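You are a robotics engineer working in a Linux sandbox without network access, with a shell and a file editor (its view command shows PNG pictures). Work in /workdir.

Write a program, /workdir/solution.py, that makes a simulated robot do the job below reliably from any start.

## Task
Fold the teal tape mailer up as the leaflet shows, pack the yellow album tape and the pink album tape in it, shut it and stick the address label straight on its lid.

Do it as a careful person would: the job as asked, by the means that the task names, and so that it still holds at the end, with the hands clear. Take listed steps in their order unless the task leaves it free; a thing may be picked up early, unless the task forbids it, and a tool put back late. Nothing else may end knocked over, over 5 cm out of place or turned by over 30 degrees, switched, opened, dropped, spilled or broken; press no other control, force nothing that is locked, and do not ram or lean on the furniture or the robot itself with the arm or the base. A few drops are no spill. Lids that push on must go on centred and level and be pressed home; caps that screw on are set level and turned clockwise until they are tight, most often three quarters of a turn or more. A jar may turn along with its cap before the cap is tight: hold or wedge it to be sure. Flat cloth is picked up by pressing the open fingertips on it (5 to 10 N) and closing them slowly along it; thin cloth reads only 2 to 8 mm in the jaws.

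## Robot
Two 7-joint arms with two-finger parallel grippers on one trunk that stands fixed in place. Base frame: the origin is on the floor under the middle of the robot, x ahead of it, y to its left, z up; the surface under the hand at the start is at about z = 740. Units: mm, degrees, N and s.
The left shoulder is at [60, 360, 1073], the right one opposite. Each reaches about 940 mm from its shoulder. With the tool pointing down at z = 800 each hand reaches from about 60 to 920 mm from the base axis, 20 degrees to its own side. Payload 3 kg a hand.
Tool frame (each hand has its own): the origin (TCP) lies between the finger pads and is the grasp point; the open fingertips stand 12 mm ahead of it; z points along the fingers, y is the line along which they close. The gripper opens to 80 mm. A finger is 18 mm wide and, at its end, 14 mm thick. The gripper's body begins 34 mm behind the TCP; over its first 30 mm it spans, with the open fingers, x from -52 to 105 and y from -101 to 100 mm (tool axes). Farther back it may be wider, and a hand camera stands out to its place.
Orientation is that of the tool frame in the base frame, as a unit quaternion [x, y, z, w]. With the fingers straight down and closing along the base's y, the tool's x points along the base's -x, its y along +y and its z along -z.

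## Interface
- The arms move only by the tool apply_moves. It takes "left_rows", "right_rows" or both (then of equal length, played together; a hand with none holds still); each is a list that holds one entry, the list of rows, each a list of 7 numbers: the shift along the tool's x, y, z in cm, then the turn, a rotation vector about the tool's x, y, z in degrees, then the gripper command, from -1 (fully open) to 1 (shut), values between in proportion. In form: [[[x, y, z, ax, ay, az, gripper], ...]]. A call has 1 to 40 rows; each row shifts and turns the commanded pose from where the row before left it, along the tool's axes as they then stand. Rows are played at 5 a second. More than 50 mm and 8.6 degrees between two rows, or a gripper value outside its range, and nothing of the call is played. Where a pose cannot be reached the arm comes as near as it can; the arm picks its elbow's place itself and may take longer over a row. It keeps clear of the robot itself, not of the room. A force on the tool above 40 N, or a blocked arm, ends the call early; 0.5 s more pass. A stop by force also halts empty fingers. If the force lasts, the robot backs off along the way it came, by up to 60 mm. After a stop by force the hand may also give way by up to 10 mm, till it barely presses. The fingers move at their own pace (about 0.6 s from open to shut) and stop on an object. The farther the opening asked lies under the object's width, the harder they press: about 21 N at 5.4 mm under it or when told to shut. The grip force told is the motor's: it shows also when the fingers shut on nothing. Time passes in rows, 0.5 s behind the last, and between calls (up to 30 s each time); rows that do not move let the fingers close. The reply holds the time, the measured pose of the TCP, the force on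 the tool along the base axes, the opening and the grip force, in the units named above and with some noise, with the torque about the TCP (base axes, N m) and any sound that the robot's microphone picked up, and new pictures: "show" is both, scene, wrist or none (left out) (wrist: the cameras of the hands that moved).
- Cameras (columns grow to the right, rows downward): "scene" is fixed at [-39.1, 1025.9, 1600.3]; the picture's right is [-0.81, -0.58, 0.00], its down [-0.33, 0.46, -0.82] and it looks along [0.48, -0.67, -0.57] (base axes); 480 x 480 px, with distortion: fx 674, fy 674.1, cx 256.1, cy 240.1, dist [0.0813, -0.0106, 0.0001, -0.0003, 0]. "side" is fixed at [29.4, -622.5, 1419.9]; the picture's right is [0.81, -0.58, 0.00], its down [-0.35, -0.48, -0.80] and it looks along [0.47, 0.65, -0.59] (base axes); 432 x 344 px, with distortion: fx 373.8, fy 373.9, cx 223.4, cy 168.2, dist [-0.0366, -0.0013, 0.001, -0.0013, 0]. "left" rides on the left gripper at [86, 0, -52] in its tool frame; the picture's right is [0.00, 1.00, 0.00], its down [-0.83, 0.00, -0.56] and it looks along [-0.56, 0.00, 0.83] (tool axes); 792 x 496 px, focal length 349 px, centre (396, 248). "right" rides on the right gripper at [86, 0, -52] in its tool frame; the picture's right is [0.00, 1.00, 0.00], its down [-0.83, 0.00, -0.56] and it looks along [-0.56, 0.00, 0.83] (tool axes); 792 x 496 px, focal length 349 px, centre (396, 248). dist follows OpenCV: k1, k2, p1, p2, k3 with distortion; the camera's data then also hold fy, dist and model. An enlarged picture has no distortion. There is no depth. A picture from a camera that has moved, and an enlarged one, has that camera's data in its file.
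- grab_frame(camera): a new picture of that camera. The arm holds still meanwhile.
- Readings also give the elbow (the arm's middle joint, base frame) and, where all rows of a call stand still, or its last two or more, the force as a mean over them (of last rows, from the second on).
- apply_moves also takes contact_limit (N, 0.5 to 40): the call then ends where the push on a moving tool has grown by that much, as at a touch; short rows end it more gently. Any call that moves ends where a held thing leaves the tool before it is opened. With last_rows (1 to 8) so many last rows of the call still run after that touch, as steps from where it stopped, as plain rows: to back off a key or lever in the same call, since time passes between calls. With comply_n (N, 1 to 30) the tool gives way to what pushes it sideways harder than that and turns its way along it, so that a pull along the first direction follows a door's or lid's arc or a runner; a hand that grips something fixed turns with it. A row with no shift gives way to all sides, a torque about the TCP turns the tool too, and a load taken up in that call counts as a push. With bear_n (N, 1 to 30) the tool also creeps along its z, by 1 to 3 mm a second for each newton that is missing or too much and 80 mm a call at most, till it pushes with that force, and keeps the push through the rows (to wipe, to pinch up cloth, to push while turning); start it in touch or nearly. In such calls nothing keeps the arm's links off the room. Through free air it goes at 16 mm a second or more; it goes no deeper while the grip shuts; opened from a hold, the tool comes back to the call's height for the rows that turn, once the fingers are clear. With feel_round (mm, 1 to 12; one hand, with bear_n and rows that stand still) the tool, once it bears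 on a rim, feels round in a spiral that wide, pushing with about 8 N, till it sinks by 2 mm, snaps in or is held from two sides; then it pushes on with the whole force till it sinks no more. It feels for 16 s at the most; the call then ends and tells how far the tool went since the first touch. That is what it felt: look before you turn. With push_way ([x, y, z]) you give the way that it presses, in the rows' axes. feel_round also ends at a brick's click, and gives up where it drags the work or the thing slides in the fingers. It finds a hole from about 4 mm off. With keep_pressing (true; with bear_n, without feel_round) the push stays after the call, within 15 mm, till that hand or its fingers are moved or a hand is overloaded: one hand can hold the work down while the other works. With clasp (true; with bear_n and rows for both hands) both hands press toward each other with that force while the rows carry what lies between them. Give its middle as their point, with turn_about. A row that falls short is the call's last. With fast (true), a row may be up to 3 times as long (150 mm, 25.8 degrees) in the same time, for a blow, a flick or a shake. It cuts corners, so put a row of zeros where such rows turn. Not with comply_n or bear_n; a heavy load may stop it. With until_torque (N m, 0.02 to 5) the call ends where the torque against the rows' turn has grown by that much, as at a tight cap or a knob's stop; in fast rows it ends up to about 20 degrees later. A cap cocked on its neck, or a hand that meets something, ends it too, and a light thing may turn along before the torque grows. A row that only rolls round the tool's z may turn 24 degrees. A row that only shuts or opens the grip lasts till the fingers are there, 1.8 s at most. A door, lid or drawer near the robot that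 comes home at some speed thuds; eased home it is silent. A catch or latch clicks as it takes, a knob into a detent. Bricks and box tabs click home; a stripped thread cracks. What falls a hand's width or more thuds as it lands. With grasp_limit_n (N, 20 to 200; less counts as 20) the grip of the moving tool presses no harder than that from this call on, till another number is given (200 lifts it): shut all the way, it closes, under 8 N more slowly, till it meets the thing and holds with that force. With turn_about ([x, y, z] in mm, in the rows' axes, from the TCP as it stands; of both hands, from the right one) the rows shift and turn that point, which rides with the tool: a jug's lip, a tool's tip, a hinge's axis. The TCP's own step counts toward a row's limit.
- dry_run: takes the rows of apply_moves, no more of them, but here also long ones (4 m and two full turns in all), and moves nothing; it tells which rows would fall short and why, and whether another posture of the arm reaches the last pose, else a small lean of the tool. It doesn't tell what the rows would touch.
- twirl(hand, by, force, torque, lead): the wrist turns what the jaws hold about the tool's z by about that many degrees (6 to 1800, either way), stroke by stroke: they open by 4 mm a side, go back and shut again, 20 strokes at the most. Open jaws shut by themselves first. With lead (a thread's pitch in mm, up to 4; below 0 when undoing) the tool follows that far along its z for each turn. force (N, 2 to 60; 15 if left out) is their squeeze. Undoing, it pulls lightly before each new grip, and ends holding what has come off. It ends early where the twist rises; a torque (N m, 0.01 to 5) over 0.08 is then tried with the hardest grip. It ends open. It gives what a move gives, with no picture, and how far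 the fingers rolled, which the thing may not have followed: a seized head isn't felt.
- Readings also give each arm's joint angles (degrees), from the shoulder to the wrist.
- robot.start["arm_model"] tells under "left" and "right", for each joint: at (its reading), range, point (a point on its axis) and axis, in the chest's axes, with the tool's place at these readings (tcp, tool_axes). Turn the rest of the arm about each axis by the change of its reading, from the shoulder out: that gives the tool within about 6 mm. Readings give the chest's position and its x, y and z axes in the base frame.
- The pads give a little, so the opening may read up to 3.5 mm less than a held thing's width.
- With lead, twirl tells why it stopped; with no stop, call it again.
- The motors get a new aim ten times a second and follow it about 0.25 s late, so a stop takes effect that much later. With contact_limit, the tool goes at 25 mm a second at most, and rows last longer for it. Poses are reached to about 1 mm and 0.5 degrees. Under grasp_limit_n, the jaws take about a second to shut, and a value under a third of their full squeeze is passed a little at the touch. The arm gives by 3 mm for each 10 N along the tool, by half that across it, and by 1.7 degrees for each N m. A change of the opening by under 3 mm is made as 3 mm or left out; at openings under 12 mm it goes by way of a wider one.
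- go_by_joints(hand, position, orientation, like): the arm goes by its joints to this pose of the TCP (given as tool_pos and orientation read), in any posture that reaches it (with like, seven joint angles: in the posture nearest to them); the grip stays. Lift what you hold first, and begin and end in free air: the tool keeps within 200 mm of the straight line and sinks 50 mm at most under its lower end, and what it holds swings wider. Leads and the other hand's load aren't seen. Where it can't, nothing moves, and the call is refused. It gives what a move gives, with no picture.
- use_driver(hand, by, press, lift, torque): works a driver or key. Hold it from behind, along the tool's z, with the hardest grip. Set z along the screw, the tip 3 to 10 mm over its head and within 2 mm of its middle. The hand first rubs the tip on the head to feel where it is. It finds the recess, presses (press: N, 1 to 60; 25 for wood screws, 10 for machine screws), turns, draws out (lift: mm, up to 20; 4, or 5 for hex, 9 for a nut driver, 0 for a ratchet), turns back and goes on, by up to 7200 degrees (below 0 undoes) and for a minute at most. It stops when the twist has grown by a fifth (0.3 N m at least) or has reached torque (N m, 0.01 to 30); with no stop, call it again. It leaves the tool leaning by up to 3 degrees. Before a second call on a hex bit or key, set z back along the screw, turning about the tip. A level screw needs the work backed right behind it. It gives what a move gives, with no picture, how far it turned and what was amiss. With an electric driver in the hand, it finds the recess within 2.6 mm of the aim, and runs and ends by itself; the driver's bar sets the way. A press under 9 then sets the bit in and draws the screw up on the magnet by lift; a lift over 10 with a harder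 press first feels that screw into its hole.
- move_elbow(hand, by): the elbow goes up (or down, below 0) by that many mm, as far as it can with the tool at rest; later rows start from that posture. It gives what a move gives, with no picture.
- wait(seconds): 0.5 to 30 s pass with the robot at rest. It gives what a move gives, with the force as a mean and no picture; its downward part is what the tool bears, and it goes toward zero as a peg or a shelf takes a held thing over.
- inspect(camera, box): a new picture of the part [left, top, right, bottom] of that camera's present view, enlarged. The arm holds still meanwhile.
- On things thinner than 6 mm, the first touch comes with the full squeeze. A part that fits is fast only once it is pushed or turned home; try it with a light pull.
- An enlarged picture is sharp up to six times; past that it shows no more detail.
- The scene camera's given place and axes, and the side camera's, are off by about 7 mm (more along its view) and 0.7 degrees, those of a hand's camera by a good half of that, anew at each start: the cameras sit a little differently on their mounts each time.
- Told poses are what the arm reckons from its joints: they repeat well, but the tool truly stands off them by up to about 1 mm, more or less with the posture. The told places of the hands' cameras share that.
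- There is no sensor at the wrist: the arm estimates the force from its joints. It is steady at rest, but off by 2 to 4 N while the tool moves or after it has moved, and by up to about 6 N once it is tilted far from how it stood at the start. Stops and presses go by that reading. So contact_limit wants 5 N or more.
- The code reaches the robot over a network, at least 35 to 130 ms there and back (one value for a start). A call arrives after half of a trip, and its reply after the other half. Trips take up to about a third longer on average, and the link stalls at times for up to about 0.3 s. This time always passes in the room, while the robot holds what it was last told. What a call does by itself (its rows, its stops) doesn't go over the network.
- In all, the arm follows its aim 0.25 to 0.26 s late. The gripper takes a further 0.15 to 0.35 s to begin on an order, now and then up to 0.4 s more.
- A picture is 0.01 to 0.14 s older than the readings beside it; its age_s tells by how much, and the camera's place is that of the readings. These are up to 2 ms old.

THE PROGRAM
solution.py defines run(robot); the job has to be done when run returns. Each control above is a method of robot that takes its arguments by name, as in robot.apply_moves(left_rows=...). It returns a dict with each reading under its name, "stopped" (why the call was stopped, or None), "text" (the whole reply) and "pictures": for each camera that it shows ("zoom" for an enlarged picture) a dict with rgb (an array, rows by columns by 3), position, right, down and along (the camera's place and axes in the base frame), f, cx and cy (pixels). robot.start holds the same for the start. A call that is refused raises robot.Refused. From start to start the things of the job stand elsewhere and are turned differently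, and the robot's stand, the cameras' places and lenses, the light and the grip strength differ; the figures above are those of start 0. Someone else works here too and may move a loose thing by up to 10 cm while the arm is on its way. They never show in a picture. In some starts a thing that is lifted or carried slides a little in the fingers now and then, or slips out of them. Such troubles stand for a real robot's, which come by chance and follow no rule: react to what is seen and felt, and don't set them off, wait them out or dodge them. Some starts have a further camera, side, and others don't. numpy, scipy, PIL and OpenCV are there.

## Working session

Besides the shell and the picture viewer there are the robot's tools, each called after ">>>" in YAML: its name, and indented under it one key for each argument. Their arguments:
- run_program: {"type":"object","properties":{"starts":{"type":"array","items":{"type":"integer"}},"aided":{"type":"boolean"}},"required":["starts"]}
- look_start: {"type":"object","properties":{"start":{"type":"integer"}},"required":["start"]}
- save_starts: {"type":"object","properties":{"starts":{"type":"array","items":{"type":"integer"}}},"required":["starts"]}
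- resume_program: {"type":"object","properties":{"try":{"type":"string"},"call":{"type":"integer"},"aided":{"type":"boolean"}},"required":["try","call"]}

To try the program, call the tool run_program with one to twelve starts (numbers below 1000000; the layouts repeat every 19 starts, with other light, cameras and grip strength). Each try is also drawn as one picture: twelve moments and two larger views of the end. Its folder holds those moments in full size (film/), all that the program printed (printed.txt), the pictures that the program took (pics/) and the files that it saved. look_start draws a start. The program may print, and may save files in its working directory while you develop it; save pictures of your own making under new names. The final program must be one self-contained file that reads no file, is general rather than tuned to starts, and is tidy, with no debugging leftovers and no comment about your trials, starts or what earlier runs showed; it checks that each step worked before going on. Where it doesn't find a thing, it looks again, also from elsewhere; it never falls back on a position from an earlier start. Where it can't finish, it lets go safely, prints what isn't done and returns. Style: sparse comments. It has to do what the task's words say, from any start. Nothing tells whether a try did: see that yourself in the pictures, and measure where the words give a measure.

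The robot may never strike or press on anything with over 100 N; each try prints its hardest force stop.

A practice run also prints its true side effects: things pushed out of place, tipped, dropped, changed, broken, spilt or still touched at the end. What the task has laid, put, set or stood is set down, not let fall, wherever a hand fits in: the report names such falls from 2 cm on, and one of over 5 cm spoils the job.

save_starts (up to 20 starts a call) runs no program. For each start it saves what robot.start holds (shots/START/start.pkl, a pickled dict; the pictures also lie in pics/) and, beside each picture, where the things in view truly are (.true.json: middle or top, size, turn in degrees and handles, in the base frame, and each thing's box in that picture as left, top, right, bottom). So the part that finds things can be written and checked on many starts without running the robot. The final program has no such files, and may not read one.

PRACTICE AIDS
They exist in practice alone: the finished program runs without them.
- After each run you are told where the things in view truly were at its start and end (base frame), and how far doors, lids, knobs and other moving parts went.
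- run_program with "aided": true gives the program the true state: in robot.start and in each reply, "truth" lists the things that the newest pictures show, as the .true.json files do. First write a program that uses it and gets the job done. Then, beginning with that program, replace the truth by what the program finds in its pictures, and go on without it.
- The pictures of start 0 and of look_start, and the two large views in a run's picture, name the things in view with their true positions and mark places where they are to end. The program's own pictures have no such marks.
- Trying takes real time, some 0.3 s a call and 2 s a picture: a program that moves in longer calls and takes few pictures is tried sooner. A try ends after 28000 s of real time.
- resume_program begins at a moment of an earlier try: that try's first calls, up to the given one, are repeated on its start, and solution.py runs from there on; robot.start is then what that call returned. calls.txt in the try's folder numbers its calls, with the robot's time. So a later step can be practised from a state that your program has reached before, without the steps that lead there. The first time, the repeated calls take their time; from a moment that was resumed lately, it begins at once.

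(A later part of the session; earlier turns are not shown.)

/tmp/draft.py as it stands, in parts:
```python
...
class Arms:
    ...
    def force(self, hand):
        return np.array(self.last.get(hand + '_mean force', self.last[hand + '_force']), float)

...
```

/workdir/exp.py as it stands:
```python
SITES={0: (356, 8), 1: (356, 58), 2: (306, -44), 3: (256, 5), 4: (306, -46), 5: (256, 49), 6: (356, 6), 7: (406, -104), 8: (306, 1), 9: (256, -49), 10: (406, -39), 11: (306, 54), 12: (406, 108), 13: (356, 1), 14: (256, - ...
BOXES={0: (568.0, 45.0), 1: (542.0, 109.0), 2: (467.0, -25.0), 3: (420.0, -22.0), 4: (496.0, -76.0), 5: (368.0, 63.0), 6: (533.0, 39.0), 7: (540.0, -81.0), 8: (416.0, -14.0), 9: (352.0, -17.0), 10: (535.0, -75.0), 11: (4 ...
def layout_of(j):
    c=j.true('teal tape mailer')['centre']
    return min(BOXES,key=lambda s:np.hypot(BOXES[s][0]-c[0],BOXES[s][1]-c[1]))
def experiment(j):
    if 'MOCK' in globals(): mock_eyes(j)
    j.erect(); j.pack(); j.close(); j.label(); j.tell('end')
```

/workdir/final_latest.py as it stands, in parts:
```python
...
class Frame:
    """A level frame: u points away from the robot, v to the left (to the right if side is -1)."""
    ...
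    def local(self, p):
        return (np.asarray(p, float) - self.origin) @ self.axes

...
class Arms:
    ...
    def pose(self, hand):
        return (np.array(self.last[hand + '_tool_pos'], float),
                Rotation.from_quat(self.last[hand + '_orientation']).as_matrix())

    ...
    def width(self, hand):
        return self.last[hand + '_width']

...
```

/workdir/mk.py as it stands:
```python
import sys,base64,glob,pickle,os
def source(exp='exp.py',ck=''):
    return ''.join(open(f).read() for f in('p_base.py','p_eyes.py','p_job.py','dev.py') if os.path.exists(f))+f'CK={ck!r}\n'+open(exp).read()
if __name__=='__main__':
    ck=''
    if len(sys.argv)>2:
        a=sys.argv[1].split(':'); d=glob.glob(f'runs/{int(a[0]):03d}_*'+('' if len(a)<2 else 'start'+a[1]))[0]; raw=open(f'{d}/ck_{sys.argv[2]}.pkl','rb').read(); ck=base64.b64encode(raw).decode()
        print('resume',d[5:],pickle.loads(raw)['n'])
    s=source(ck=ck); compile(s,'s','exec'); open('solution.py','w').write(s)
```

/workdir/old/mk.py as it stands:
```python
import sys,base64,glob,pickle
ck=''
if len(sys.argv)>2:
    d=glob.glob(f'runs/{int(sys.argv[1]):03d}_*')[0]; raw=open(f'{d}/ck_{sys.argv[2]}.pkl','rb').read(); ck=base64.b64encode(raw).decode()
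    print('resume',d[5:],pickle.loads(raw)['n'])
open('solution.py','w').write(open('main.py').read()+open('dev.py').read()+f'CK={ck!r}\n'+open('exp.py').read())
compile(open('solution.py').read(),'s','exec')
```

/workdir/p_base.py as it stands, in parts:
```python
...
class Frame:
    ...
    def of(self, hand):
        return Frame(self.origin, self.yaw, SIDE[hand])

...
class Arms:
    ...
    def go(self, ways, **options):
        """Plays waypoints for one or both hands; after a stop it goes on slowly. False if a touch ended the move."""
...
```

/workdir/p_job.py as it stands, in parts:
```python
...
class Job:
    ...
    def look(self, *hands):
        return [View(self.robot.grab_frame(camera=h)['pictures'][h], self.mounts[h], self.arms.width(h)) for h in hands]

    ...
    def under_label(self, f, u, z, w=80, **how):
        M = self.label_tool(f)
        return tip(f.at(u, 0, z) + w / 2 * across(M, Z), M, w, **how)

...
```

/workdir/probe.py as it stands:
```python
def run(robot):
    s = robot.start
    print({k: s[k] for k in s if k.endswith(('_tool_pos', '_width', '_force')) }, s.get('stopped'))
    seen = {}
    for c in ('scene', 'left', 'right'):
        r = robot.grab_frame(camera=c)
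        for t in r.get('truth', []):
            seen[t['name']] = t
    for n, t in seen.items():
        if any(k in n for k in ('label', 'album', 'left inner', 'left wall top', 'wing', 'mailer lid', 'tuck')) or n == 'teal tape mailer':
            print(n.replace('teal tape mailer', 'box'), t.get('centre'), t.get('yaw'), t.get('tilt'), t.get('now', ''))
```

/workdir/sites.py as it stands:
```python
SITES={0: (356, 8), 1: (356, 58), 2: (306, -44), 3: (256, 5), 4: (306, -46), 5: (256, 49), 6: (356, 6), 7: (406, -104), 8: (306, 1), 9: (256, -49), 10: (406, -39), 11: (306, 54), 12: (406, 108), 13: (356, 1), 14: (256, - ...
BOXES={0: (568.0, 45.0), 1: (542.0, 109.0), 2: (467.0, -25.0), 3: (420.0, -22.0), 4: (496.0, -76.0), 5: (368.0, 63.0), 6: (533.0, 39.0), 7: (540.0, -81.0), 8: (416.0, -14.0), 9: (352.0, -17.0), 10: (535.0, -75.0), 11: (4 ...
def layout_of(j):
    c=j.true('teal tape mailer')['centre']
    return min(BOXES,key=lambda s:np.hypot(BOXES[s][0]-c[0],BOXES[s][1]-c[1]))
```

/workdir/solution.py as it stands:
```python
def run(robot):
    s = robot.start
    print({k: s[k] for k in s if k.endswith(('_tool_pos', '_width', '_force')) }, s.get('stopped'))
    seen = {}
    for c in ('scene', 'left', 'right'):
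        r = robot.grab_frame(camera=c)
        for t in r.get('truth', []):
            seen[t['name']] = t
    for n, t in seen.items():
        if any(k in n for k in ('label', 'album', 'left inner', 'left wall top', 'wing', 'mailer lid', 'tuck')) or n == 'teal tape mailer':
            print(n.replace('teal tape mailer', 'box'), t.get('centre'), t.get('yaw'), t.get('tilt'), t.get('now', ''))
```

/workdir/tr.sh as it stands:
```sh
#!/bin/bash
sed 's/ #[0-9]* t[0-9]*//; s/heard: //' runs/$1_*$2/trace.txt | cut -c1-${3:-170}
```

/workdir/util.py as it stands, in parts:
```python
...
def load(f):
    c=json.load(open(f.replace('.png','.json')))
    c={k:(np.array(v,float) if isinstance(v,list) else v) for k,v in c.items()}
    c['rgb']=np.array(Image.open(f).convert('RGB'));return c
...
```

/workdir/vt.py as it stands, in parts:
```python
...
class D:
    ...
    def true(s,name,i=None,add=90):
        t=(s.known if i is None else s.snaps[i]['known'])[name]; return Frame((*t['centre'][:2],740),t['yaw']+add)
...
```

>>> resume_program:
  try: "129_start230"
  call: 201
  aided: true

```text
start 230: the program ran to its end; ended at 463 s after 3 calls; force stops 0; side effects: none; picture: runs/131_start230/film.png
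truly, at the start (base frame, mm): teal tape mailer middle [467.0, -25.0, 741.0], turned -100.0 degrees; yellow album tape middle [525.0, -407.0, 783.0], turned 100.0 degrees; teal tape mailer inside top [471.0, -25.0, 743.0], turned -100.0 degrees; pink album tape middle [456.0, -419.0, 783.0], turned 100.0 degrees; address label middle [462.0, 330.0, 815.0], turned -60.0 degrees; teal tape mailer left front ear middle [401.0, 98.0, 741.0], turned to -0.0 degrees (shut 90.0, open 0.0); teal tape mailer front wall middle [381.0, -10.0, 741.0], turned to 0.0 degrees (shut 90.0, open 0.0); teal tape mailer left outer wall middle [487.0, 93.0, 741.0], turned to -0.0 degrees (shut 90.0, open 0.0); teal tape mailer left wall top middle [493.0, 126.0, 741.0], turned to 0.0 degrees (shut 90.0, open 0.0); teal tape mailer right inner wall middle [435.0, -208.0, 741.0], turned to 0.0 degrees (shut 90.0, open 0.0); tape holder middle [490.0, -413.0, 751.0], turned 100.0 degrees; teal tape mailer left inner wall middle [498.0, 159.0, 741.0], turned to 0.0 degrees (shut 90.0, open 0.0); teal tape mailer right wall top middle [441.0, -175.0, 741.0], turned to 0.0 degrees (shut 90.0, open 0.0); teal tape mailer right back ear middle [532.0, -148.0, 741.0], turned to 0.0 degrees (shut 90.0, open 0.0); teal tape mailer left back ear middle [570.0, 69.0, 741.0], turned to 0.0 degrees (shut 90.0, open 0.0); teal tape mailer right outer wall middle [446.0, -142.0, 741.0], turned to -0.0 degrees (shut 90.0, open 0.0)
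truly, at the end (base frame, mm): teal tape mailer middle [440.0, -44.0, 741.0], turned -90.0 degrees; yellow album tape middle [460.0, -43.0, 751.0], turned 90.0 degrees; teal tape mailer inside top [444.0, -44.0, 743.0], turned -90.0 degrees; pink album tape middle [460.0, -43.0, 768.0], turned 90.0 degrees; address label middle [486.0, 342.0, 815.0], turned -59.0 degrees; label feeder middle [495.0, 349.0, 777.0], turned -60.0 degrees; mailer leaflet middle [711.0, 331.0, 873.0], turned -90.0 degrees; teal tape mailer left wall top middle [441.0, 41.0, 803.0], turned to 82.5 degrees (shut 90.0, open 0.0); teal tape mailer left outer wall middle [441.0, 44.0, 772.0], turned to 89.6 degrees (shut 90.0, open 0.0); teal tape mailer left back ear middle [472.0, 41.0, 770.0], turned to 89.5 degrees (shut 90.0, open 0.0); teal tape mailer right wall top middle [440.0, -129.0, 803.0], turned to 79.7 degrees (shut 90.0, open 0.0); teal tape mailer left inner wall middle [441.0, 37.0, 773.0], turned to 96.8 degrees (shut 90.0, open 0.0); teal tape mailer left front ear middle [409.0, 41.0, 771.0], turned to 89.5 degrees (shut 90.0, open 0.0); teal tape mailer left lid wing middle [442.0, 29.0, 778.0], turned to 98.8 degrees (shut 90.0, open 0.0); orange mini plug middle [451.0, 616.0, 745.0], turned -90.0 degrees; teal tape mailer right outer wall middle [440.0, -133.0, 772.0], turned to 89.6 degrees (shut 90.0, open 0.0)
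truly, parts that move: teal tape mailer left front ear turns from 90 (shut) to 0 (open) degrees: -0 at the start, -0.2 to 148.8 on the way, 89.5 at the end; teal tape mailer front wall turns from 90 (shut) to 0 (open) degrees: 0 at the start, -31.3 to 92.5 on the way, 89.5 at the end; teal tape mailer left outer wall turns from 90 (shut) to 0 (open) degrees: -0 at the start, -0 to 90.4 on the way, 89.6 at the end; teal tape mailer left wall top turns from 90 (shut) to 0 (open) degrees: 0 at the start, 0 to 99.1 on the way, 82.5 at the end; teal tape mailer right inner wall turns from 90 (shut) to 0 (open) degrees: 0 at the start, 0 to 120.7 on the way, 99.5 at the end; teal tape mailer left inner wall turns from 90 (shut) to 0 (open) degrees: 0 at the start, 0 to 117.4 on the way, 96.8 at the end; teal tape mailer right wall top turns from 90 (shut) to 0 (open) degrees: 0 at the start, 0 to 80 on the way, 79.7 at the end; teal tape mailer right back ear turns from 90 (shut) to 0 (open) degrees: 0 at the start, -0.2 to 133.4 on the way, 90 at the end
{'left_tool_pos': [452.5, 325.7, 900.4], 'left_force': [1.0, -1.4, -0.8], 'left_width': 0.0, 'left_grip_force': 30.1, 'right_tool_pos': [398.9, -280.4, 1076.3], 'right_force': [0.2, -1.2, 1.7], 'right_width': 79.8, 'right_grip_force': 0.0} None
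box [440.0, -44.0, 741.0] -90.0 0 
yellow album tape [460.0, -43.0, 751.0] 90.0 0 
pink album tape [460.0, -43.0, 768.0] 90.0 0 
address label [486.0, 342.0, 815.0] -59.0 0 
label feeder [495.0, 349.0, 777.0] -60.0 0 
box left wall top [441.0, 41.0, 803.0] None None 82.5
box left inner wall [441.0, 37.0, 773.0] None None 96.8
box left lid wing [442.0, 29.0, 778.0] None None 98.8
```

>>> resume_program:
  try: "129_start235"
  call: 212
  aided: true

```text
start 235: the program ran to its end; ended at 514 s after 3 calls; force stops 0; side effects: tape mailer lid is still touched; tape mailer flap is still touched; tape mailer right side is still touched; tape mailer right roll is still touched; picture: runs/132_start235/film.png
truly, at the start (base frame, mm): teal tape mailer middle [540.0, -81.0, 741.0], turned -89.0 degrees; yellow album tape middle [592.0, -388.0, 783.0], turned 167.0 degrees; teal tape mailer inside top [544.0, -81.0, 743.0], turned -89.0 degrees; pink album tape middle [576.0, -456.0, 783.0], turned 167.0 degrees; address label middle [498.0, 280.0, 815.0], turned -104.0 degrees; tape holder middle [584.0, -422.0, 751.0], turned 167.0 degrees; teal tape mailer right inner wall middle [544.0, -267.0, 741.0], turned to 0.0 degrees (shut 90.0, open 0.0); teal tape mailer right wall top middle [543.0, -234.0, 741.0], turned to 0.0 degrees (shut 90.0, open 0.0); teal tape mailer right outer wall middle [543.0, -200.0, 741.0], turned to -0.0 degrees (shut 90.0, open 0.0); teal tape mailer right back ear middle [628.0, -189.0, 741.0], turned to 0.0 degrees (shut 90.0, open 0.0); label feeder middle [535.0, 271.0, 777.0], turned -104.0 degrees; teal tape mailer right front ear middle [457.0, -193.0, 741.0], turned to -0.0 degrees (shut 90.0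, open 0.0); teal tape mailer left inner wall middle [536.0, 105.0, 741.0], turned to 0.0 degrees (shut 90.0, open 0.0); teal tape mailer left wall top middle [537.0, 72.0, 741.0], turned to 0.0 degrees (shut 90.0, open 0.0); teal tape mailer left outer wall middle [537.0, 38.0, 741.0], turned to -0.0 degrees (shut 90.0, open 0.0); teal tape mailer left front ear middle [452.0, 27.0, 741.0], turned to -0.0 degrees (shut 90.0, open 0.0)
truly, at the end (base frame, mm): teal tape mailer middle [480.0, -44.0, 741.0], turned -89.0 degrees; yellow album tape middle [499.0, -26.0, 768.0], turned 91.0 degrees; teal tape mailer inside top [484.0, -44.0, 743.0], turned -89.0 degrees; pink album tape middle [499.0, -46.0, 751.0], turned -89.0 degrees; address label middle [498.0, 280.0, 815.0], turned -104.0 degrees; teal tape mailer right wall top middle [480.0, -128.0, 803.0], turned to 82.2 degrees (shut 90.0, open 0.0); teal tape mailer right lid wing middle [482.0, -117.0, 828.0], turned to 98.5 degrees (shut 90.0, open 0.0); teal tape mailer tuck flap middle [441.0, -44.0, 865.0], turned to 90.5 degrees (shut 90.0, open 0.0); teal tape mailer right outer wall middle [481.0, -132.0, 772.0], turned to 90.4 degrees (shut 90.0, open 0.0); teal tape mailer right inner wall middle [480.0, -125.0, 773.0], turned to 97.0 degrees (shut 90.0, open 0.0); teal tape mailer right front ear middle [448.0, -129.0, 771.0], turned to 90.0 degrees (shut 90.0, open 0.0); teal tape mailer right back ear middle [511.0, -128.0, 770.0], turned to 90.0 degrees (shut 90.0, open 0.0); teal tape mailer lid middle [498.0, -44.0, 843.0], turned to 41.4 degrees (shut 90.0, open 0.0); teal tape mailer left lid wing middle [480.0, 30.0, 828.0], turned to 97.5 degrees (shut 90.0, open 0.0); teal tape mailer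 left wall top middle [479.0, 41.0, 804.0], turned to 72.0 degrees (shut 90.0, open 0.0); teal tape mailer front wall middle [422.0, -44.0, 772.0], turned to 88.7 degrees (shut 90.0, open 0.0)
truly, parts that move: teal tape mailer right inner wall turns from 90 (shut) to 0 (open) degrees: 0 at the start, 0 to 118.9 on the way, 97 at the end; teal tape mailer right wall top turns from 90 (shut) to 0 (open) degrees: 0 at the start, 0 to 87.6 on the way, 82.2 at the end; teal tape mailer right outer wall turns from 90 (shut) to 0 (open) degrees: -0 at the start, -0.2 to 90.5 on the way, 90.4 at the end; teal tape mailer right back ear turns from 90 (shut) to 0 (open) degrees: 0 at the start, 0 to 130.5 on the way, 90 at the end; teal tape mailer right front ear turns from 90 (shut) to 0 (open) degrees: -0 at the start, -1.5 to 150.3 on the way, 90 at the end; teal tape mailer left inner wall turns from 90 (shut) to 0 (open) degrees: 0 at the start, 0 to 120 on the way, 106.9 at the end; teal tape mailer left wall top turns from 90 (shut) to 0 (open) degrees: 0 at the start, 0 to 79.6 on the way, 72 at the end; teal tape mailer left outer wall turns from 90 (shut) to 0 (open) degrees: -0 at the start, -0.4 to 100.5 on the way, 89.8 at the end
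{'left_tool_pos': [455.2, -17.8, 879.6], 'left_force': [1.4, -0.5, 4.0], 'left_width': 80.1, 'left_grip_force': 0.6, 'right_tool_pos': [478.0, -142.3, 810.2], 'right_force': [1.3, -2.0, 15.9], 'right_width': 79.9, 'right_grip_force': 0.1} None
box [480.0, -44.0, 741.0] -89.0 0 
yellow album tape [499.0, -26.0, 768.0] 91.0 0 
pink album tape [499.0, -46.0, 751.0] -89.0 180 
address label [498.0, 280.0, 815.0] -104.0 0 
box right lid wing [482.0, -117.0, 828.0] None None 98.5
box tuck flap [441.0, -44.0, 865.0] None None 90.5
box lid [498.0, -44.0, 843.0] None None 41.4
box left lid wing [480.0, 30.0, 828.0] None None 97.5
box left wall top [479.0, 41.0, 804.0] None None 72.0
```

```bash
cd /workdir; cmp solution.py probe.py && echo probe; ./tr.sh 130 235 210 | grep -E '^(hook|sq|press|lk|tray|tipped|level|in |wsq|woff|lean|let go|creased|c68|shut|closed)' | sed 's/ F([^)]*)//g' | cut -c1-170; python3 - <<'E'
import cv2,numpy as np,glob
def z(f,c,r=70,o=330):
    im=cv2.imread(f); x,y=c; t=cv2.resize(cv2.copyMakeBorder(im,200,200,200,200,0)[y+200-r:y+200+r,x+200-r:x+200+r],(o,o),interpolation=cv2.INTER_CUBIC)
    t=cv2.convertScaleAbs(t,alpha=1.7)
    cv2.putText(t,f[5:9]+f[-13:],(4,16),0,0.5,(255,255,255),1); return t
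d='runs/129_start235/pics/'
R=[f for f in sorted(glob.glob('runs/130_start235/pics/*_right.png')) if int(f[-13:-10])>100]
a=[z(d+'139_right.png',(710,280)),z(d+'192_right.png',(710,280)),z(d+'220_right.png',(710,280)),z(R[1],(710,280))]
cv2.imwrite('v/a.png',np.hstack(a))
E
```

```text
probe
lean7 R(-53,-69,26.4) w2.9 box(2,0,4) y0 t2 BW=92.4 bw=92 fw=92 lid=6 rbe=74 rfe=-2 rlw=-5 tuck=5
square R(-53,-69,27.3) w2.9 box(2,0,4) y0 t2 BW=89.3 bw=89 fw=92 rbe=78 rfe=-2
hooked L(1,77,26.8) w36.5 box(3,0,4) y0 t2 tab(52.7,10.7)o89.7 BW=89.9 fw=91 liw=82 low=90 lwt=70 rbe=79
sq L(2,84,25.4) w9.9 box(4,-1,4) y0 t2 tab(81.8,4.2)o90.4 liw=120 lwt=59 rbe=79
sq0 L(-0,84,24.4) w8.8 box(1,-1,2) y-1 t1 tab(81.8,4.1)o90.4 BW=89.8 liw=120 lwt=60 rbe=74
sq8 L(1,84,25.5) w10.1 box(2,-2,3) y-1 t1 tab(81.9,4.0)o90.4 liw=118 lwt=62 rbe=74
press L(0,90,19.9) w14.3 box(0,2,2) y0 t0 tab(82.0,3.6)o90.1 bw=82 liw=114 lwt=66 rbe=74
press L(0,90,19.4) w14.1 box(0,2,2) y0 t0 tab(82.0,3.0)o90.0 bw=82 liw=109 lwt=71 rbe=74
press L(1,90,18.4) w13.9 box(0,2,2) y0 t0 tab(82.0,2.1)o89.8 bw=83 liw=100 lwt=80 rbe=74 click, click
hooked R(0,-77,25.8) w35.9 box(0,0,1) y0 t0 tab(51.7,7.3)o90.3 BW=87.6 bw=88 liw=99 lwt=80 riw=52 row=90 rwt=99
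sq R(1,-84,25.0) w9.9 box(-1,0,2) y0 t0 tab(81.9,4.0)o90.3 liw=99 lwt=80 riw=118 rwt=62
sq0 R(1,-85,24.6) w9.0 box(0,0,2) y0 t0 tab(82.0,3.3)o90.0 liw=99 lwt=80 riw=112 rwt=68
sq8 R(2,-85,24.6) w10.6 box(0,1,2) y0 t0 tab(82.0,2.2)o90.4 liw=99 lwt=80 riw=102 rwt=78
press R(1,-91,18.7) w15.0 box(-1,-3,1) y-1 t0 tab(82.0,1.7)o89.6 liw=99 lwt=80 riw=97 rwt=84 click, click
tray box(-1,0,1) y0 t0 lid=-3 liw=99 lwt=80 rwt=84
in R(10,0,53.6) w16.5 box(-1,-1,1) y0 t0 lid=-3 liw=99 lwt=80 riw=95 rwt=84 ~Y(21,-1,37)y-90t125
tipped L(-10,56,104.4) w2.9 box(9,-1,35) y0 t36 lid=-3 liw=99 lwt=80 riw=95 ~Y(31,-1,31)y-90t144
level L(-57,55,45.9) w2.9 box(-2,-1,2) y0 t0 lid=-3 liw=99 lwt=80 riw=95 ~Y(18,-1,12)y-90t180
in R(3,0,67.4) w16.5 box(-1,-1,1) y0 t0 lid=-3 liw=99 lwt=80 riw=95 rwt=84 ~P(17,-1,53)y-90t133 ~Y(19,-1,11)y-90t180
tipped L(-10,56,104.4) w2.9 box(8,-1,35) y0 t36 lid=-3 liw=99 lwt=80 riw=95 ~P(40,-1,45)y-90t144 ~Y(30,-0,31)y-90t144
level L(-57,56,46.0) w2.9 box(-2,-1,2) y0 t0 lid=-3 liw=99 lwt=80 riw=95 ~P(19,-1,28)y-90t180 ~Y(18,-0,12)y-90t180
wsq R(54,-58,125.9) w7.7 box(-2,-1,2) y0 t0 liw=99 lwt=80 rlw=168 rwt=84 ~P(18,-1,29)y-90t180 ~Y(18,-0,12)y-90t180
woff R(-1,-150,220.2) w20.2 box(-2,-1,2) y0 t0 lid=-2 liw=99 lwt=80 rlw=98 ~P(18,-1,29)y-90t180 ~Y(18,-0,12)y-90t180
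lean R(-0,-89,62.3) w80.1 box(-1,0,1) y0 t0 liw=99 lwt=80 riw=95 rlw=98 rwt=84 ~P(19,-1,28)y-90t180 ~Y(19,0,11)y-90t180
let go box(-1,0,1) y0 t0 lid=-2 lwt=80 riw=95 rlw=98 rwt=84 ~P(19,-1,28)y-90t180 ~Y(19,0,11)y-90t180
wsq L(56,58,125.9) w7.0 box(-1,1,1) y0 t0 llw=170 lwt=80 riw=95 rlw=98 rwt=84 ~P(19,-1,28)y-90t180 ~Y(19,0,11)y-90t180
woff L(0,150,219.6) w19.6 box(-1,1,1) y0 t0 lid=-3 llw=99 riw=95 rlw=98 rwt=84 ~P(19,-1,28)y-90t180 ~Y(19,0,11)y-90t180
creased L(18,31,244.0) w80.1 box(-1,1,1) y0 t0 llw=99 riw=95 rlw=98 rwt=84 tuck=47 ~P(19,0,28)y-90t180 ~Y(19,1,11)y-90t180
c68 0.9 L(-33,28,85.7) w80.1 box(-1,1,1) y0 t0 lid=66 llw=99 lwt=80 riw=95 rlw=98 rwt=84 tuck=111 ~P(19,0,28)y-90t180 ~Y(19,1,11)y-90t180
shut L(-51,28,62.9) w79.9 box(-1,1,1) y0 t0 lid=92 lwt=80 riw=95 rlw=98 rwt=84 tuck=88 ~P(18,0,28)y-90t180 ~Y(19,1,11)y-90t180
closed box(-1,1,1) y0 t0 lid=92 liw=99 llw=99 lwt=80 rwt=84 tuck=88 ~P(19,0,28)y-90t180 ~Y(19,1,11)y-90t180
```

>>> resume_program:
  try: "129_start230"
  call: 200
  aided: true

```text
start 230: the program ran to its end; ended at 461 s after 3 calls; force stops 0; side effects: none; picture: runs/133_start230/film.png
truly, at the start (base frame, mm): teal tape mailer middle [467.0, -25.0, 741.0], turned -100.0 degrees; yellow album tape middle [525.0, -407.0, 783.0], turned 100.0 degrees; teal tape mailer inside top [471.0, -25.0, 743.0], turned -100.0 degrees; pink album tape middle [456.0, -419.0, 783.0], turned 100.0 degrees; address label middle [462.0, 330.0, 815.0], turned -60.0 degrees; teal tape mailer left front ear middle [401.0, 98.0, 741.0], turned to -0.0 degrees (shut 90.0, open 0.0); teal tape mailer front wall middle [381.0, -10.0, 741.0], turned to 0.0 degrees (shut 90.0, open 0.0); teal tape mailer left outer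 wall middle [487.0, 93.0, 741.0], turned to -0.0 degrees (shut 90.0, open 0.0); teal tape mailer left wall top middle [493.0, 126.0, 741.0], turned to 0.0 degrees (shut 90.0, open 0.0); teal tape mailer right inner wall middle [435.0, -208.0, 741.0], turned to 0.0 degrees (shut 90.0, open 0.0); tape holder middle [490.0, -413.0, 751.0], turned 100.0 degrees; teal tape mailer left inner wall middle [498.0, 159.0, 741.0], turned to 0.0 degrees (shut 90.0, open 0.0); teal tape mailer right wall top middle [441.0, -175.0, 741.0], turned to 0.0 degrees (shut 90.0, open 0.0); teal tape mailer right back ear middle [532.0, -148.0, 741.0], turned to 0.0 degrees (shut 90.0, open 0.0); teal tape mailer left back ear middle [570.0, 69.0, 741.0], turned to 0.0 degrees (shut 90.0, open 0.0); teal tape mailer right outer wall middle [446.0, -142.0, 741.0], turned to -0.0 degrees (shut 90.0, open 0.0)
truly, at the end (base frame, mm): teal tape mailer middle [440.0, -44.0, 741.0], turned -90.0 degrees; yellow album tape middle [460.0, -43.0, 751.0], turned 90.0 degrees; teal tape mailer inside top [444.0, -44.0, 743.0], turned -90.0 degrees; pink album tape middle [460.0, -43.0, 768.0], turned 90.0 degrees; address label middle [486.0, 342.0, 815.0], turned -59.0 degrees; label feeder middle [495.0, 349.0, 777.0], turned -60.0 degrees; mailer leaflet middle [711.0, 331.0, 873.0], turned -90.0 degrees; teal tape mailer left wall top middle [441.0, 41.0, 803.0], turned to 82.5 degrees (shut 90.0, open 0.0); teal tape mailer left outer wall middle [441.0, 44.0, 772.0], turned to 89.6 degrees (shut 90.0, open 0.0); teal tape mailer left front ear middle [409.0, 41.0, 771.0], turned to 89.5 degrees (shut 90.0, open 0.0); teal tape mailer left back ear middle [472.0, 41.0, 770.0], turned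 to 89.5 degrees (shut 90.0, open 0.0); teal tape mailer left inner wall middle [441.0, 37.0, 773.0], turned to 96.8 degrees (shut 90.0, open 0.0); teal tape mailer left lid wing middle [442.0, 29.0, 778.0], turned to 98.8 degrees (shut 90.0, open 0.0); orange mini plug middle [451.0, 616.0, 745.0], turned -90.0 degrees; teal tape mailer right wall top middle [440.0, -129.0, 803.0], turned to 79.7 degrees (shut 90.0, open 0.0); teal tape mailer right outer wall middle [440.0, -133.0, 772.0], turned to 89.6 degrees (shut 90.0, open 0.0)
truly, parts that move: teal tape mailer left front ear turns from 90 (shut) to 0 (open) degrees: -0 at the start, -0.2 to 148.8 on the way, 89.5 at the end; teal tape mailer front wall turns from 90 (shut) to 0 (open) degrees: 0 at the start, -31.3 to 92.5 on the way, 89.5 at the end; teal tape mailer left outer wall turns from 90 (shut) to 0 (open) degrees: -0 at the start, -0 to 90.4 on the way, 89.6 at the end; teal tape mailer left wall top turns from 90 (shut) to 0 (open) degrees: 0 at the start, 0 to 99.1 on the way, 82.5 at the end; teal tape mailer right inner wall turns from 90 (shut) to 0 (open) degrees: 0 at the start, 0 to 120.7 on the way, 99.5 at the end; teal tape mailer left inner wall turns from 90 (shut) to 0 (open) degrees: 0 at the start, 0 to 117.4 on the way, 96.8 at the end; teal tape mailer right wall top turns from 90 (shut) to 0 (open) degrees: 0 at the start, 0 to 80 on the way, 79.7 at the end; teal tape mailer right back ear turns from 90 (shut) to 0 (open) degrees: 0 at the start, -0.2 to 133.4 on the way, 90 at the end
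{'left_tool_pos': [439.0, 317.4, 838.0], 'left_force': [1.1, 0.4, -1.1], 'left_width': 0.0, 'left_grip_force': 30.6, 'right_tool_pos': [398.8, -280.1, 1076.4], 'right_force': [0.3, -0.3, 1.7], 'right_width': 79.8, 'right_grip_force': 0.0} None
box [440.0, -44.0, 741.0] -90.0 0 
yellow album tape [460.0, -43.0, 751.0] 90.0 0 
pink album tape [460.0, -43.0, 768.0] 90.0 0 
address label [486.0, 342.0, 815.0] -59.0 0 
label feeder [495.0, 349.0, 777.0] -60.0 0 
box left wall top [441.0, 41.0, 803.0] None None 82.5
box left inner wall [441.0, 37.0, 773.0] None None 96.8
box left lid wing [442.0, 29.0, 778.0] None None 98.8
```

>>> resume_program:
  try: "129_start235"
  call: 180
  aided: true

```text
start 235: the program ran to its end; ended at 410 s after 3 calls; force stops 0; side effects: none; picture: runs/134_start235/film.png
truly, at the start (base frame, mm): teal tape mailer middle [540.0, -81.0, 741.0], turned -89.0 degrees; yellow album tape middle [592.0, -388.0, 783.0], turned 167.0 degrees; teal tape mailer inside top [544.0, -81.0, 743.0], turned -89.0 degrees; pink album tape middle [576.0, -456.0, 783.0], turned 167.0 degrees; address label middle [498.0, 280.0, 815.0], turned -104.0 degrees; tape holder middle [584.0, -422.0, 751.0], turned 167.0 degrees; teal tape mailer right inner wall middle [544.0, -267.0, 741.0], turned to 0.0 degrees (shut 90.0, open 0.0); teal tape mailer right wall top middle [543.0, -234.0, 741.0], turned to 0.0 degrees (shut 90.0, open 0.0); teal tape mailer right outer wall middle [543.0, -200.0, 741.0], turned to -0.0 degrees (shut 90.0, open 0.0); teal tape mailer right back ear middle [628.0, -189.0, 741.0], turned to 0.0 degrees (shut 90.0, open 0.0); label feeder middle [535.0, 271.0, 777.0], turned -104.0 degrees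; teal tape mailer right front ear middle [457.0, -193.0, 741.0], turned to -0.0 degrees (shut 90.0, open 0.0); teal tape mailer left inner wall middle [536.0, 105.0, 741.0], turned to 0.0 degrees (shut 90.0, open 0.0); teal tape mailer left wall top middle [537.0, 72.0, 741.0], turned to 0.0 degrees (shut 90.0, open 0.0); teal tape mailer left outer wall middle [537.0, 38.0, 741.0], turned to -0.0 degrees (shut 90.0, open 0.0); teal tape mailer left front ear middle [452.0, 27.0, 741.0], turned to -0.0 degrees (shut 90.0, open 0.0)
truly, at the end (base frame, mm): teal tape mailer middle [479.0, -44.0, 741.0], turned -90.0 degrees; yellow album tape middle [495.0, -27.0, 768.0], turned 91.0 degrees; teal tape mailer inside top [483.0, -44.0, 743.0], turned -90.0 degrees; pink album tape middle [499.0, -46.0, 751.0], turned -90.0 degrees; address label middle [498.0, 280.0, 815.0], turned -104.0 degrees; teal tape mailer left lid wing middle [542.0, 56.0, 858.0], turned to 0.9 degrees (shut 90.0, open 0.0); teal tape mailer tuck flap middle [550.0, -44.0, 938.0], turned to -1.4 degrees (shut 90.0, open 0.0); teal tape mailer left wall top middle [478.0, 41.0, 804.0], turned to 72.3 degrees (shut 90.0, open 0.0); teal tape mailer lid middle [543.0, -44.0, 857.0], turned to -2.9 degrees (shut 90.0, open 0.0); teal tape mailer right lid wing middle [544.0, -143.0, 858.0], turned to -1.1 degrees (shut 90.0, open 0.0); teal tape mailer left front ear middle [446.0, 41.0, 771.0], turned to 89.5 degrees (shut 90.0, open 0.0); teal tape mailer left inner wall middle [478.0, 37.0, 775.0], turned to 106.7 degrees (shut 90.0, open 0.0); teal tape mailer left outer wall middle [478.0, 44.0, 772.0], turned to 89.8 degrees (shut 90.0, open 0.0); teal tape mailer left back ear middle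 [511.0, 41.0, 772.0], turned to 89.5 degrees (shut 90.0, open 0.0); teal tape mailer right wall top middle [479.0, -129.0, 803.0], turned to 82.3 degrees (shut 90.0, open 0.0); teal tape mailer front wall middle [422.0, -45.0, 772.0], turned to 89.1 degrees (shut 90.0, open 0.0)
truly, parts that move: teal tape mailer right inner wall turns from 90 (shut) to 0 (open) degrees: 0 at the start, 0 to 118.9 on the way, 97 at the end; teal tape mailer right wall top turns from 90 (shut) to 0 (open) degrees: 0 at the start, 0 to 87.6 on the way, 82.3 at the end; teal tape mailer right outer wall turns from 90 (shut) to 0 (open) degrees: -0 at the start, -0.2 to 90.5 on the way, 89.6 at the end; teal tape mailer right back ear turns from 90 (shut) to 0 (open) degrees: 0 at the start, 0 to 130.5 on the way, 89.5 at the end; teal tape mailer right front ear turns from 90 (shut) to 0 (open) degrees: -0 at the start, -1.5 to 150.3 on the way, 89.5 at the end; teal tape mailer left inner wall turns from 90 (shut) to 0 (open) degrees: 0 at the start, 0 to 120 on the way, 106.7 at the end; teal tape mailer left wall top turns from 90 (shut) to 0 (open) degrees: 0 at the start, 0 to 79.6 on the way, 72.3 at the end; teal tape mailer left outer wall turns from 90 (shut) to 0 (open) degrees: -0 at the start, -0.4 to 100.5 on the way, 89.8 at the end
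{'left_tool_pos': [398.9, 137.5, 1076.5], 'left_force': [0.8, -0.4, -0.4], 'left_width': 79.6, 'left_grip_force': 0.1, 'right_tool_pos': [398.8, -332.1, 1075.8], 'right_force': [1.2, 0.8, 2.8], 'right_width': 79.6, 'right_grip_force': 0.0} None
box [479.0, -44.0, 741.0] -90.0 0 
yellow album tape [495.0, -27.0, 768.0] 91.0 0 
pink album tape [499.0, -46.0, 751.0] -90.0 180 
address label [498.0, 280.0, 815.0] -104.0 0 
box left lid wing [542.0, 56.0, 858.0] None None 0.9
box tuck flap [550.0, -44.0, 938.0] None None -1.4
box left wall top [478.0, 41.0, 804.0] None None 72.3
box lid [543.0, -44.0, 857.0] None None -2.9
box right lid wing [544.0, -143.0, 858.0] None None -1.1
box left inner wall [478.0, 37.0, 775.0] None None 106.7
```

>>> resume_program:
  try: "129_start230"
  call: 198
  aided: true

```text
start 230: the program ran to its end; ended at 455 s after 3 calls; force stops 0; side effects: none; picture: runs/135_start230/film.png
truly, at the start (base frame, mm): teal tape mailer middle [467.0, -25.0, 741.0], turned -100.0 degrees; yellow album tape middle [525.0, -407.0, 783.0], turned 100.0 degrees; teal tape mailer inside top [471.0, -25.0, 743.0], turned -100.0 degrees; pink album tape middle [456.0, -419.0, 783.0], turned 100.0 degrees; address label middle [462.0, 330.0, 815.0], turned -60.0 degrees; teal tape mailer left front ear middle [401.0, 98.0, 741.0], turned to -0.0 degrees (shut 90.0, open 0.0); teal tape mailer front wall middle [381.0, -10.0, 741.0], turned to 0.0 degrees (shut 90.0, open 0.0); teal tape mailer left outer wall middle [487.0, 93.0, 741.0], turned to -0.0 degrees (shut 90.0, open 0.0); teal tape mailer left wall top middle [493.0, 126.0, 741.0], turned to 0.0 degrees (shut 90.0, open 0.0); teal tape mailer right inner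 wall middle [435.0, -208.0, 741.0], turned to 0.0 degrees (shut 90.0, open 0.0); tape holder middle [490.0, -413.0, 751.0], turned 100.0 degrees; teal tape mailer left inner wall middle [498.0, 159.0, 741.0], turned to 0.0 degrees (shut 90.0, open 0.0); teal tape mailer right wall top middle [441.0, -175.0, 741.0], turned to 0.0 degrees (shut 90.0, open 0.0); teal tape mailer right back ear middle [532.0, -148.0, 741.0], turned to 0.0 degrees (shut 90.0, open 0.0); teal tape mailer left back ear middle [570.0, 69.0, 741.0], turned to 0.0 degrees (shut 90.0, open 0.0); teal tape mailer right outer wall middle [446.0, -142.0, 741.0], turned to -0.0 degrees (shut 90.0, open 0.0)
truly, at the end (base frame, mm): teal tape mailer middle [440.0, -44.0, 741.0], turned -90.0 degrees; yellow album tape middle [460.0, -43.0, 751.0], turned 90.0 degrees; teal tape mailer inside top [444.0, -44.0, 743.0], turned -90.0 degrees; pink album tape middle [460.0, -43.0, 768.0], turned 90.0 degrees; address label middle [462.0, 330.0, 815.0], turned -60.0 degrees; label feeder middle [495.0, 349.0, 777.0], turned -60.0 degrees; mailer leaflet middle [711.0, 331.0, 873.0], turned -90.0 degrees; teal tape mailer left wall top middle [441.0, 41.0, 803.0], turned to 82.5 degrees (shut 90.0, open 0.0); teal tape mailer left outer wall middle [441.0, 44.0, 772.0], turned to 89.6 degrees (shut 90.0, open 0.0); teal tape mailer left back ear middle [472.0, 41.0, 770.0], turned to 89.5 degrees (shut 90.0, open 0.0); teal tape mailer left inner wall middle [441.0, 37.0, 773.0], turned to 96.8 degrees (shut 90.0, open 0.0); teal tape mailer left front ear middle [409.0, 41.0, 771.0], turned to 89.5 degrees (shut 90.0, open 0.0); orange mini plug middle [451.0, 616.0, 745.0], turned -90.0 degrees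; teal tape mailer left lid wing middle [442.0, 29.0, 778.0], turned to 98.8 degrees (shut 90.0, open 0.0); teal tape mailer right wall top middle [440.0, -129.0, 803.0], turned to 79.7 degrees (shut 90.0, open 0.0); orange mini cable middle [548.0, 635.0, 742.0]
truly, parts that move: teal tape mailer left front ear turns from 90 (shut) to 0 (open) degrees: -0 at the start, -0.2 to 148.8 on the way, 89.5 at the end; teal tape mailer front wall turns from 90 (shut) to 0 (open) degrees: 0 at the start, -31.3 to 92.5 on the way, 89.5 at the end; teal tape mailer left outer wall turns from 90 (shut) to 0 (open) degrees: -0 at the start, -0 to 90.4 on the way, 89.6 at the end; teal tape mailer left wall top turns from 90 (shut) to 0 (open) degrees: 0 at the start, 0 to 99.1 on the way, 82.5 at the end; teal tape mailer right inner wall turns from 90 (shut) to 0 (open) degrees: 0 at the start, 0 to 120.7 on the way, 99.5 at the end; teal tape mailer left inner wall turns from 90 (shut) to 0 (open) degrees: 0 at the start, 0 to 117.4 on the way, 96.8 at the end; teal tape mailer right wall top turns from 90 (shut) to 0 (open) degrees: 0 at the start, 0 to 80 on the way, 79.7 at the end; teal tape mailer right back ear turns from 90 (shut) to 0 (open) degrees: 0 at the start, -0.2 to 133.4 on the way, 90 at the end
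{'left_tool_pos': [456.9, 327.9, 822.8], 'left_force': [-0.7, 0.2, -0.7], 'left_width': 79.8, 'left_grip_force': 0.2, 'right_tool_pos': [398.7, -280.2, 1076.4], 'right_force': [0.2, -0.4, 1.9], 'right_width': 79.8, 'right_grip_force': 0.0} None
box [440.0, -44.0, 741.0] -90.0 0 
yellow album tape [460.0, -43.0, 751.0] 90.0 0 
pink album tape [460.0, -43.0, 768.0] 90.0 0 
address label [462.0, 330.0, 815.0] -60.0 0 
label feeder [495.0, 349.0, 777.0] -60.0 0 
box left wall top [441.0, 41.0, 803.0] None None 82.5
box left inner wall [441.0, 37.0, 773.0] None None 96.8
box left lid wing [442.0, 29.0, 778.0] None None 98.8
```

```bash
cd /workdir; sed -n 120,175p p_base.py; grep -n "def lock_side" -A36 p_job.py; cat e_lock.py | head -30; grep -h -i -E "click|sound|heard" runs/130_start235/trace.txt | head -3 | cut -c1-50; python3 - <<'E'
import pickle
L=pickle.load(open('/workdir/runs/130_start235/log.pkl','rb'))
for i,(k,kw,o) in enumerate(L):
    for l in o['text'].split('\n'):
        if any(w in l for w in('click','sound','heard','thud')): print(i,l)
E
```

```text
def from_shoulder(hand, p, M):
    """The wrist as seen from its shoulder."""
    return p - 210 * M[:, 2] - vec(60, 360 * SIDE[hand], 1073)


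def rows(start, path):
    return [[[*map(float, M.T @ (q - p) / 10), *map(float, Rotation.from_matrix(M.T @ N).as_rotvec(degrees=True)), 1 - gap / 40]
             for (p, M, _), (q, N, gap) in zip([start] + path, path)]]


def padded(paths):
    n = max(map(len, paths.values()))
    return {h: path + path[-1:] * (n - len(path)) for h, path in paths.items()}


class Arms:
    """Plays waypoints. goal is where each hand should be, aim where the robot was last told to hold it."""

    def __init__(self, robot):
        self.robot, self.last, self.heard = robot, robot.start, ''
        self.aim = {h: (*self.pose(h), float(np.clip(self.width(h), 0, 80))) for h in SIDE}
        self.goal = dict(self.aim)

    def pose(self, hand):
        return (np.array(self.last[hand + '_tool_pos'], float),
                Rotation.from_quat(self.last[hand + '_orientation']).as_matrix())

    def fingertips(self, hand):
        p, M = self.pose(hand)
        return p + 12 * M[:, 2]

    def width(self, hand):
        return self.last[hand + '_width']

    def short_of(self, hand, waypoint):
        return np.linalg.norm(self.pose(hand)[0] - waypoint[0])

    def elbow_is_up(self, hand):
        return self.last[hand + '_joint angles'][1] < 35

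    def send(self, paths, **options):
        """One call. Returns the row in which it was stopped, or None."""
        self.last = self.robot.apply_moves(**{h + '_rows': rows(self.aim[h], path) for h, path in paths.items()}, **options)
        self.aim.update({h: path[-1] for h, path in paths.items()})
        lines = self.last['text'].split('\n')
        self.heard += ''.join(t for t in lines if t.startswith('heard'))
        stop = self.last['stopped']
        for h in SIDE:
            if stop or any(t.startswith(h + ' hand out of reach') for t in lines):
                self.aim[h] = (*self.pose(h), self.aim[h][2])
        self.note(lines, stop)  #D
        if stop:
            return int((re.findall(r'row (\d+)', stop) or [min(map(len, paths.values()))])[0])

    def go(self, ways, **options):
380:    def lock_side(self, hand):
381-        """A rolling squeeze brings the tabs into the mouths of their slots; the palm then presses them home."""
382-        f, other = self.box.of(hand), OTHER[hand]
383-
384-        def astride(v, out, z=24, w=None, speed=10, rest=0):
385-            return f.tip(0, v, z, f.tool(0, 0, out), w, speed=speed, rest=rest)
386-
387-        self.arms.heard = ''
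388-        for presses in [(12, 9, 6.5)] + [(12, 9, 6.5, 4.5)] * 5:
389-            self.go({hand: [astride(79, -5, w=0, speed=25, rest=3), astride(82, -3), astride(83, 0, rest=2), astride(84, 6, rest=2)]})
390-            self.tell('sq', hand)  #D
391-            self.go({hand: [astride(85, 0, rest=3)], other: [self.pinch.at(dz=-1, speed=10)]})
392-            self.tell('sq0', hand)  #D
393-            if self.arms.width(hand) < 11:
394-                self.go({hand: [astride(85, -4, rest=1), astride(85, -8, rest=2)]})
395-                self.tell('sq8', hand)  #D
396-                self.go({hand: [jaws(14, rest=2), astride(95, -2, rest=2)]})
397-                for z in presses:
398-                    self.go({hand: [astride(95, -2, z, rest=3)]})
399-                    self.tell('press', hand)  #D
400-                    if 'MOCK' in globals(): self.arms.heard = 'click click'  #D
401-                    if self.arms.heard.count('click') >= 2:
402-                        self.go({hand: [astride(86, 0, 21, 20, 20), astride(85, 0, 90, speed=80)]})
403-                        return
404-            self.go({hand: [astride(83, 0, w=22, speed=20), astride(80, -5, speed=20)]})
405-        raise Failed(f'the tabs of the {hand} wall are not home')
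406-
407-    def take_tray(self):
408-        self.find_box(0.4)
409-        f = self.box.of('left')
410-        self.go({'left': [f.tip(-60, 120, 170, f.tool(60, 5, 10), 24)]})
411-        self.hold_wall('left', 44, 56, 22, -1)
412-
413-    def leave_tray(self, hand):
414-        f = self.box.of(hand)
415-        self.park(**{hand: self.off_wall(hand, 40) + [f.tip(-62, 90, 130, f.tool(70, 5, 10)), f.tip(-50, 150, 200, f.tool(30, 15))]})
416-
def experiment(j):
    j.lock_side('left'); j.tell('sqend','left')
press #72 t188 L(1,90,18.4) F(-2,-5,25) w13.9 box(
press #91 t245 R(1,-91,18.7) F(-2,6,15) w15.0 box(
60 heard: click, click
79 heard: click, click
```

```bash
cd /workdir; cat > e_lab.py <<'E'
def experiment(j):
    j.look('left'); j.look('right')
    hand='left'; j.skew=0
    f=j.tframe('address label').of(hand); j.box=Frame(f.origin,f.yaw)
    def under(*place,**how): return j.under_label(f,*place,**how)
    w=under(-36,52); d=f.local(j.arms.pose(hand)[0])-f.local(w[0]); print('off',d.round(1),np.degrees(np.linalg.norm(Rotation.from_matrix(w[1].T@j.arms.pose(hand)[1]).as_rotvec())).round(1))
    j.arms.aim[hand]=j.arms.goal[hand]=(w[0],w[1],80)
    def rep(tag):
        j.look(hand); j.robot.grab_frame(camera='scene'); t=j.true('address label'); print(tag,f.local(t['centre']).round(0),t['yaw'],t['tilt'],j.arms.width(hand),j.arms.force(hand))
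    j.go({hand:[under(u,z,speed=30) for u,z in((-33,70),(-28,80),(-24,85))]+[under(-23,86,12,speed=45)]}); rep('up')
    j.go({hand:[under(-22,87,0,speed=20,rest=4)]}); rep('pinch')
E
cat sites.py e_lab.py > exp.py; python3 mk.py
```

```text
(no output)
```

>>> resume_program:
  try: "129_start230"
  call: 198
  aided: true

```text
start 230: the program ran to its end; ended at 460 s after 8 calls; force stops 0; side effects: order label is still touched; picture: runs/136_start230/film.png
truly, at the start (base frame, mm): teal tape mailer middle [467.0, -25.0, 741.0], turned -100.0 degrees; yellow album tape middle [525.0, -407.0, 783.0], turned 100.0 degrees; teal tape mailer inside top [471.0, -25.0, 743.0], turned -100.0 degrees; pink album tape middle [456.0, -419.0, 783.0], turned 100.0 degrees; address label middle [462.0, 330.0, 815.0], turned -60.0 degrees; teal tape mailer left front ear middle [401.0, 98.0, 741.0], turned to -0.0 degrees (shut 90.0, open 0.0); teal tape mailer front wall middle [381.0, -10.0, 741.0], turned to 0.0 degrees (shut 90.0, open 0.0); teal tape mailer left outer wall middle [487.0, 93.0, 741.0], turned to -0.0 degrees (shut 90.0, open 0.0); teal tape mailer left wall top middle [493.0, 126.0, 741.0], turned to 0.0 degrees (shut 90.0, open 0.0); teal tape mailer right inner wall middle [435.0, -208.0, 741.0], turned to 0.0 degrees (shut 90.0, open 0.0); tape holder middle [490.0, -413.0, 751.0], turned 100.0 degrees; teal tape mailer left inner wall middle [498.0, 159.0, 741.0], turned to 0.0 degrees (shut 90.0, open 0.0); teal tape mailer right wall top middle [441.0, -175.0, 741.0], turned to 0.0 degrees (shut 90.0, open 0.0); teal tape mailer right back ear middle [532.0, -148.0, 741.0], turned to 0.0 degrees (shut 90.0,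 open 0.0); teal tape mailer left back ear middle [570.0, 69.0, 741.0], turned to 0.0 degrees (shut 90.0, open 0.0); teal tape mailer right outer wall middle [446.0, -142.0, 741.0], turned to -0.0 degrees (shut 90.0, open 0.0)
truly, at the end (base frame, mm): address label middle [470.0, 334.0, 829.0], turned -60.0 degrees; label feeder middle [495.0, 349.0, 777.0], turned -60.0 degrees; mailer leaflet middle [711.0, 331.0, 873.0], turned -90.0 degrees; teal tape mailer left wall top middle [441.0, 41.0, 803.0], turned to 82.5 degrees (shut 90.0, open 0.0); teal tape mailer left outer wall middle [441.0, 44.0, 772.0], turned to 89.6 degrees (shut 90.0, open 0.0); teal tape mailer left inner wall middle [441.0, 37.0, 773.0], turned to 96.8 degrees (shut 90.0, open 0.0); orange mini plug middle [451.0, 616.0, 745.0], turned -90.0 degrees; teal tape mailer right wall top middle [440.0, -129.0, 803.0], turned to 79.7 degrees (shut 90.0, open 0.0); teal tape mailer right outer wall middle [440.0, -133.0, 772.0], turned to 89.6 degrees (shut 90.0, open 0.0); teal tape mailer right lid wing middle [441.0, -119.0, 778.0], turned to 97.0 degrees (shut 90.0, open 0.0); teal tape mailer right inner wall middle [440.0, -126.0, 774.0], turned to 99.5 degrees (shut 90.0, open 0.0); orange mini plug middle [451.0, 654.0, 745.0], turned -90.0 degrees; orange mini cable middle [548.0, 635.0, 742.0]; teal tape mailer lid middle [441.0, -44.0, 800.0], turned to 91.5 degrees (shut 90.0, open 0.0); tape holder middle [490.0, -413.0, 751.0], turned 100.0 degrees; teal tape mailer tuck flap middle [387.0, -44.0, 771.0], turned to 88.1 degrees (shut 90.0, open 0.0)
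truly, parts that move: teal tape mailer left front ear turns from 90 (shut) to 0 (open) degrees: -0 at the start, -0 to -0 on the way, -0 at the end; teal tape mailer front wall turns from 90 (shut) to 0 (open) degrees: 0 at the start, 0 to 0 on the way, 0 at the end; teal tape mailer left outer wall turns from 90 (shut) to 0 (open) degrees: -0 at the start, -0 to 89.6 on the way, 89.6 at the end; teal tape mailer left wall top turns from 90 (shut) to 0 (open) degrees: 0 at the start, 0 to 82.5 on the way, 82.5 at the end; teal tape mailer right inner wall turns from 90 (shut) to 0 (open) degrees: 0 at the start, 0 to 99.5 on the way, 99.5 at the end; teal tape mailer left inner wall turns from 90 (shut) to 0 (open) degrees: 0 at the start, 0 to 96.8 on the way, 96.8 at the end; teal tape mailer right wall top turns from 90 (shut) to 0 (open) degrees: 0 at the start, 0 to 79.7 on the way, 79.7 at the end; teal tape mailer right back ear turns from 90 (shut) to 0 (open) degrees: 0 at the start, 0 to 0 on the way, 0 at the end
off [1.9 0.7 0.4] 0.3
up [ 8. -0. 89.] -60.0 0 12.4 [1.1 1.3 0. ]
pinch [ 9. -1. 89.] -60.0 1 0.3 [ 1.17 -0.27 -0.45]
```

```bash
cd /workdir; cp probe.py solution.py
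```

```text
(no output)
```

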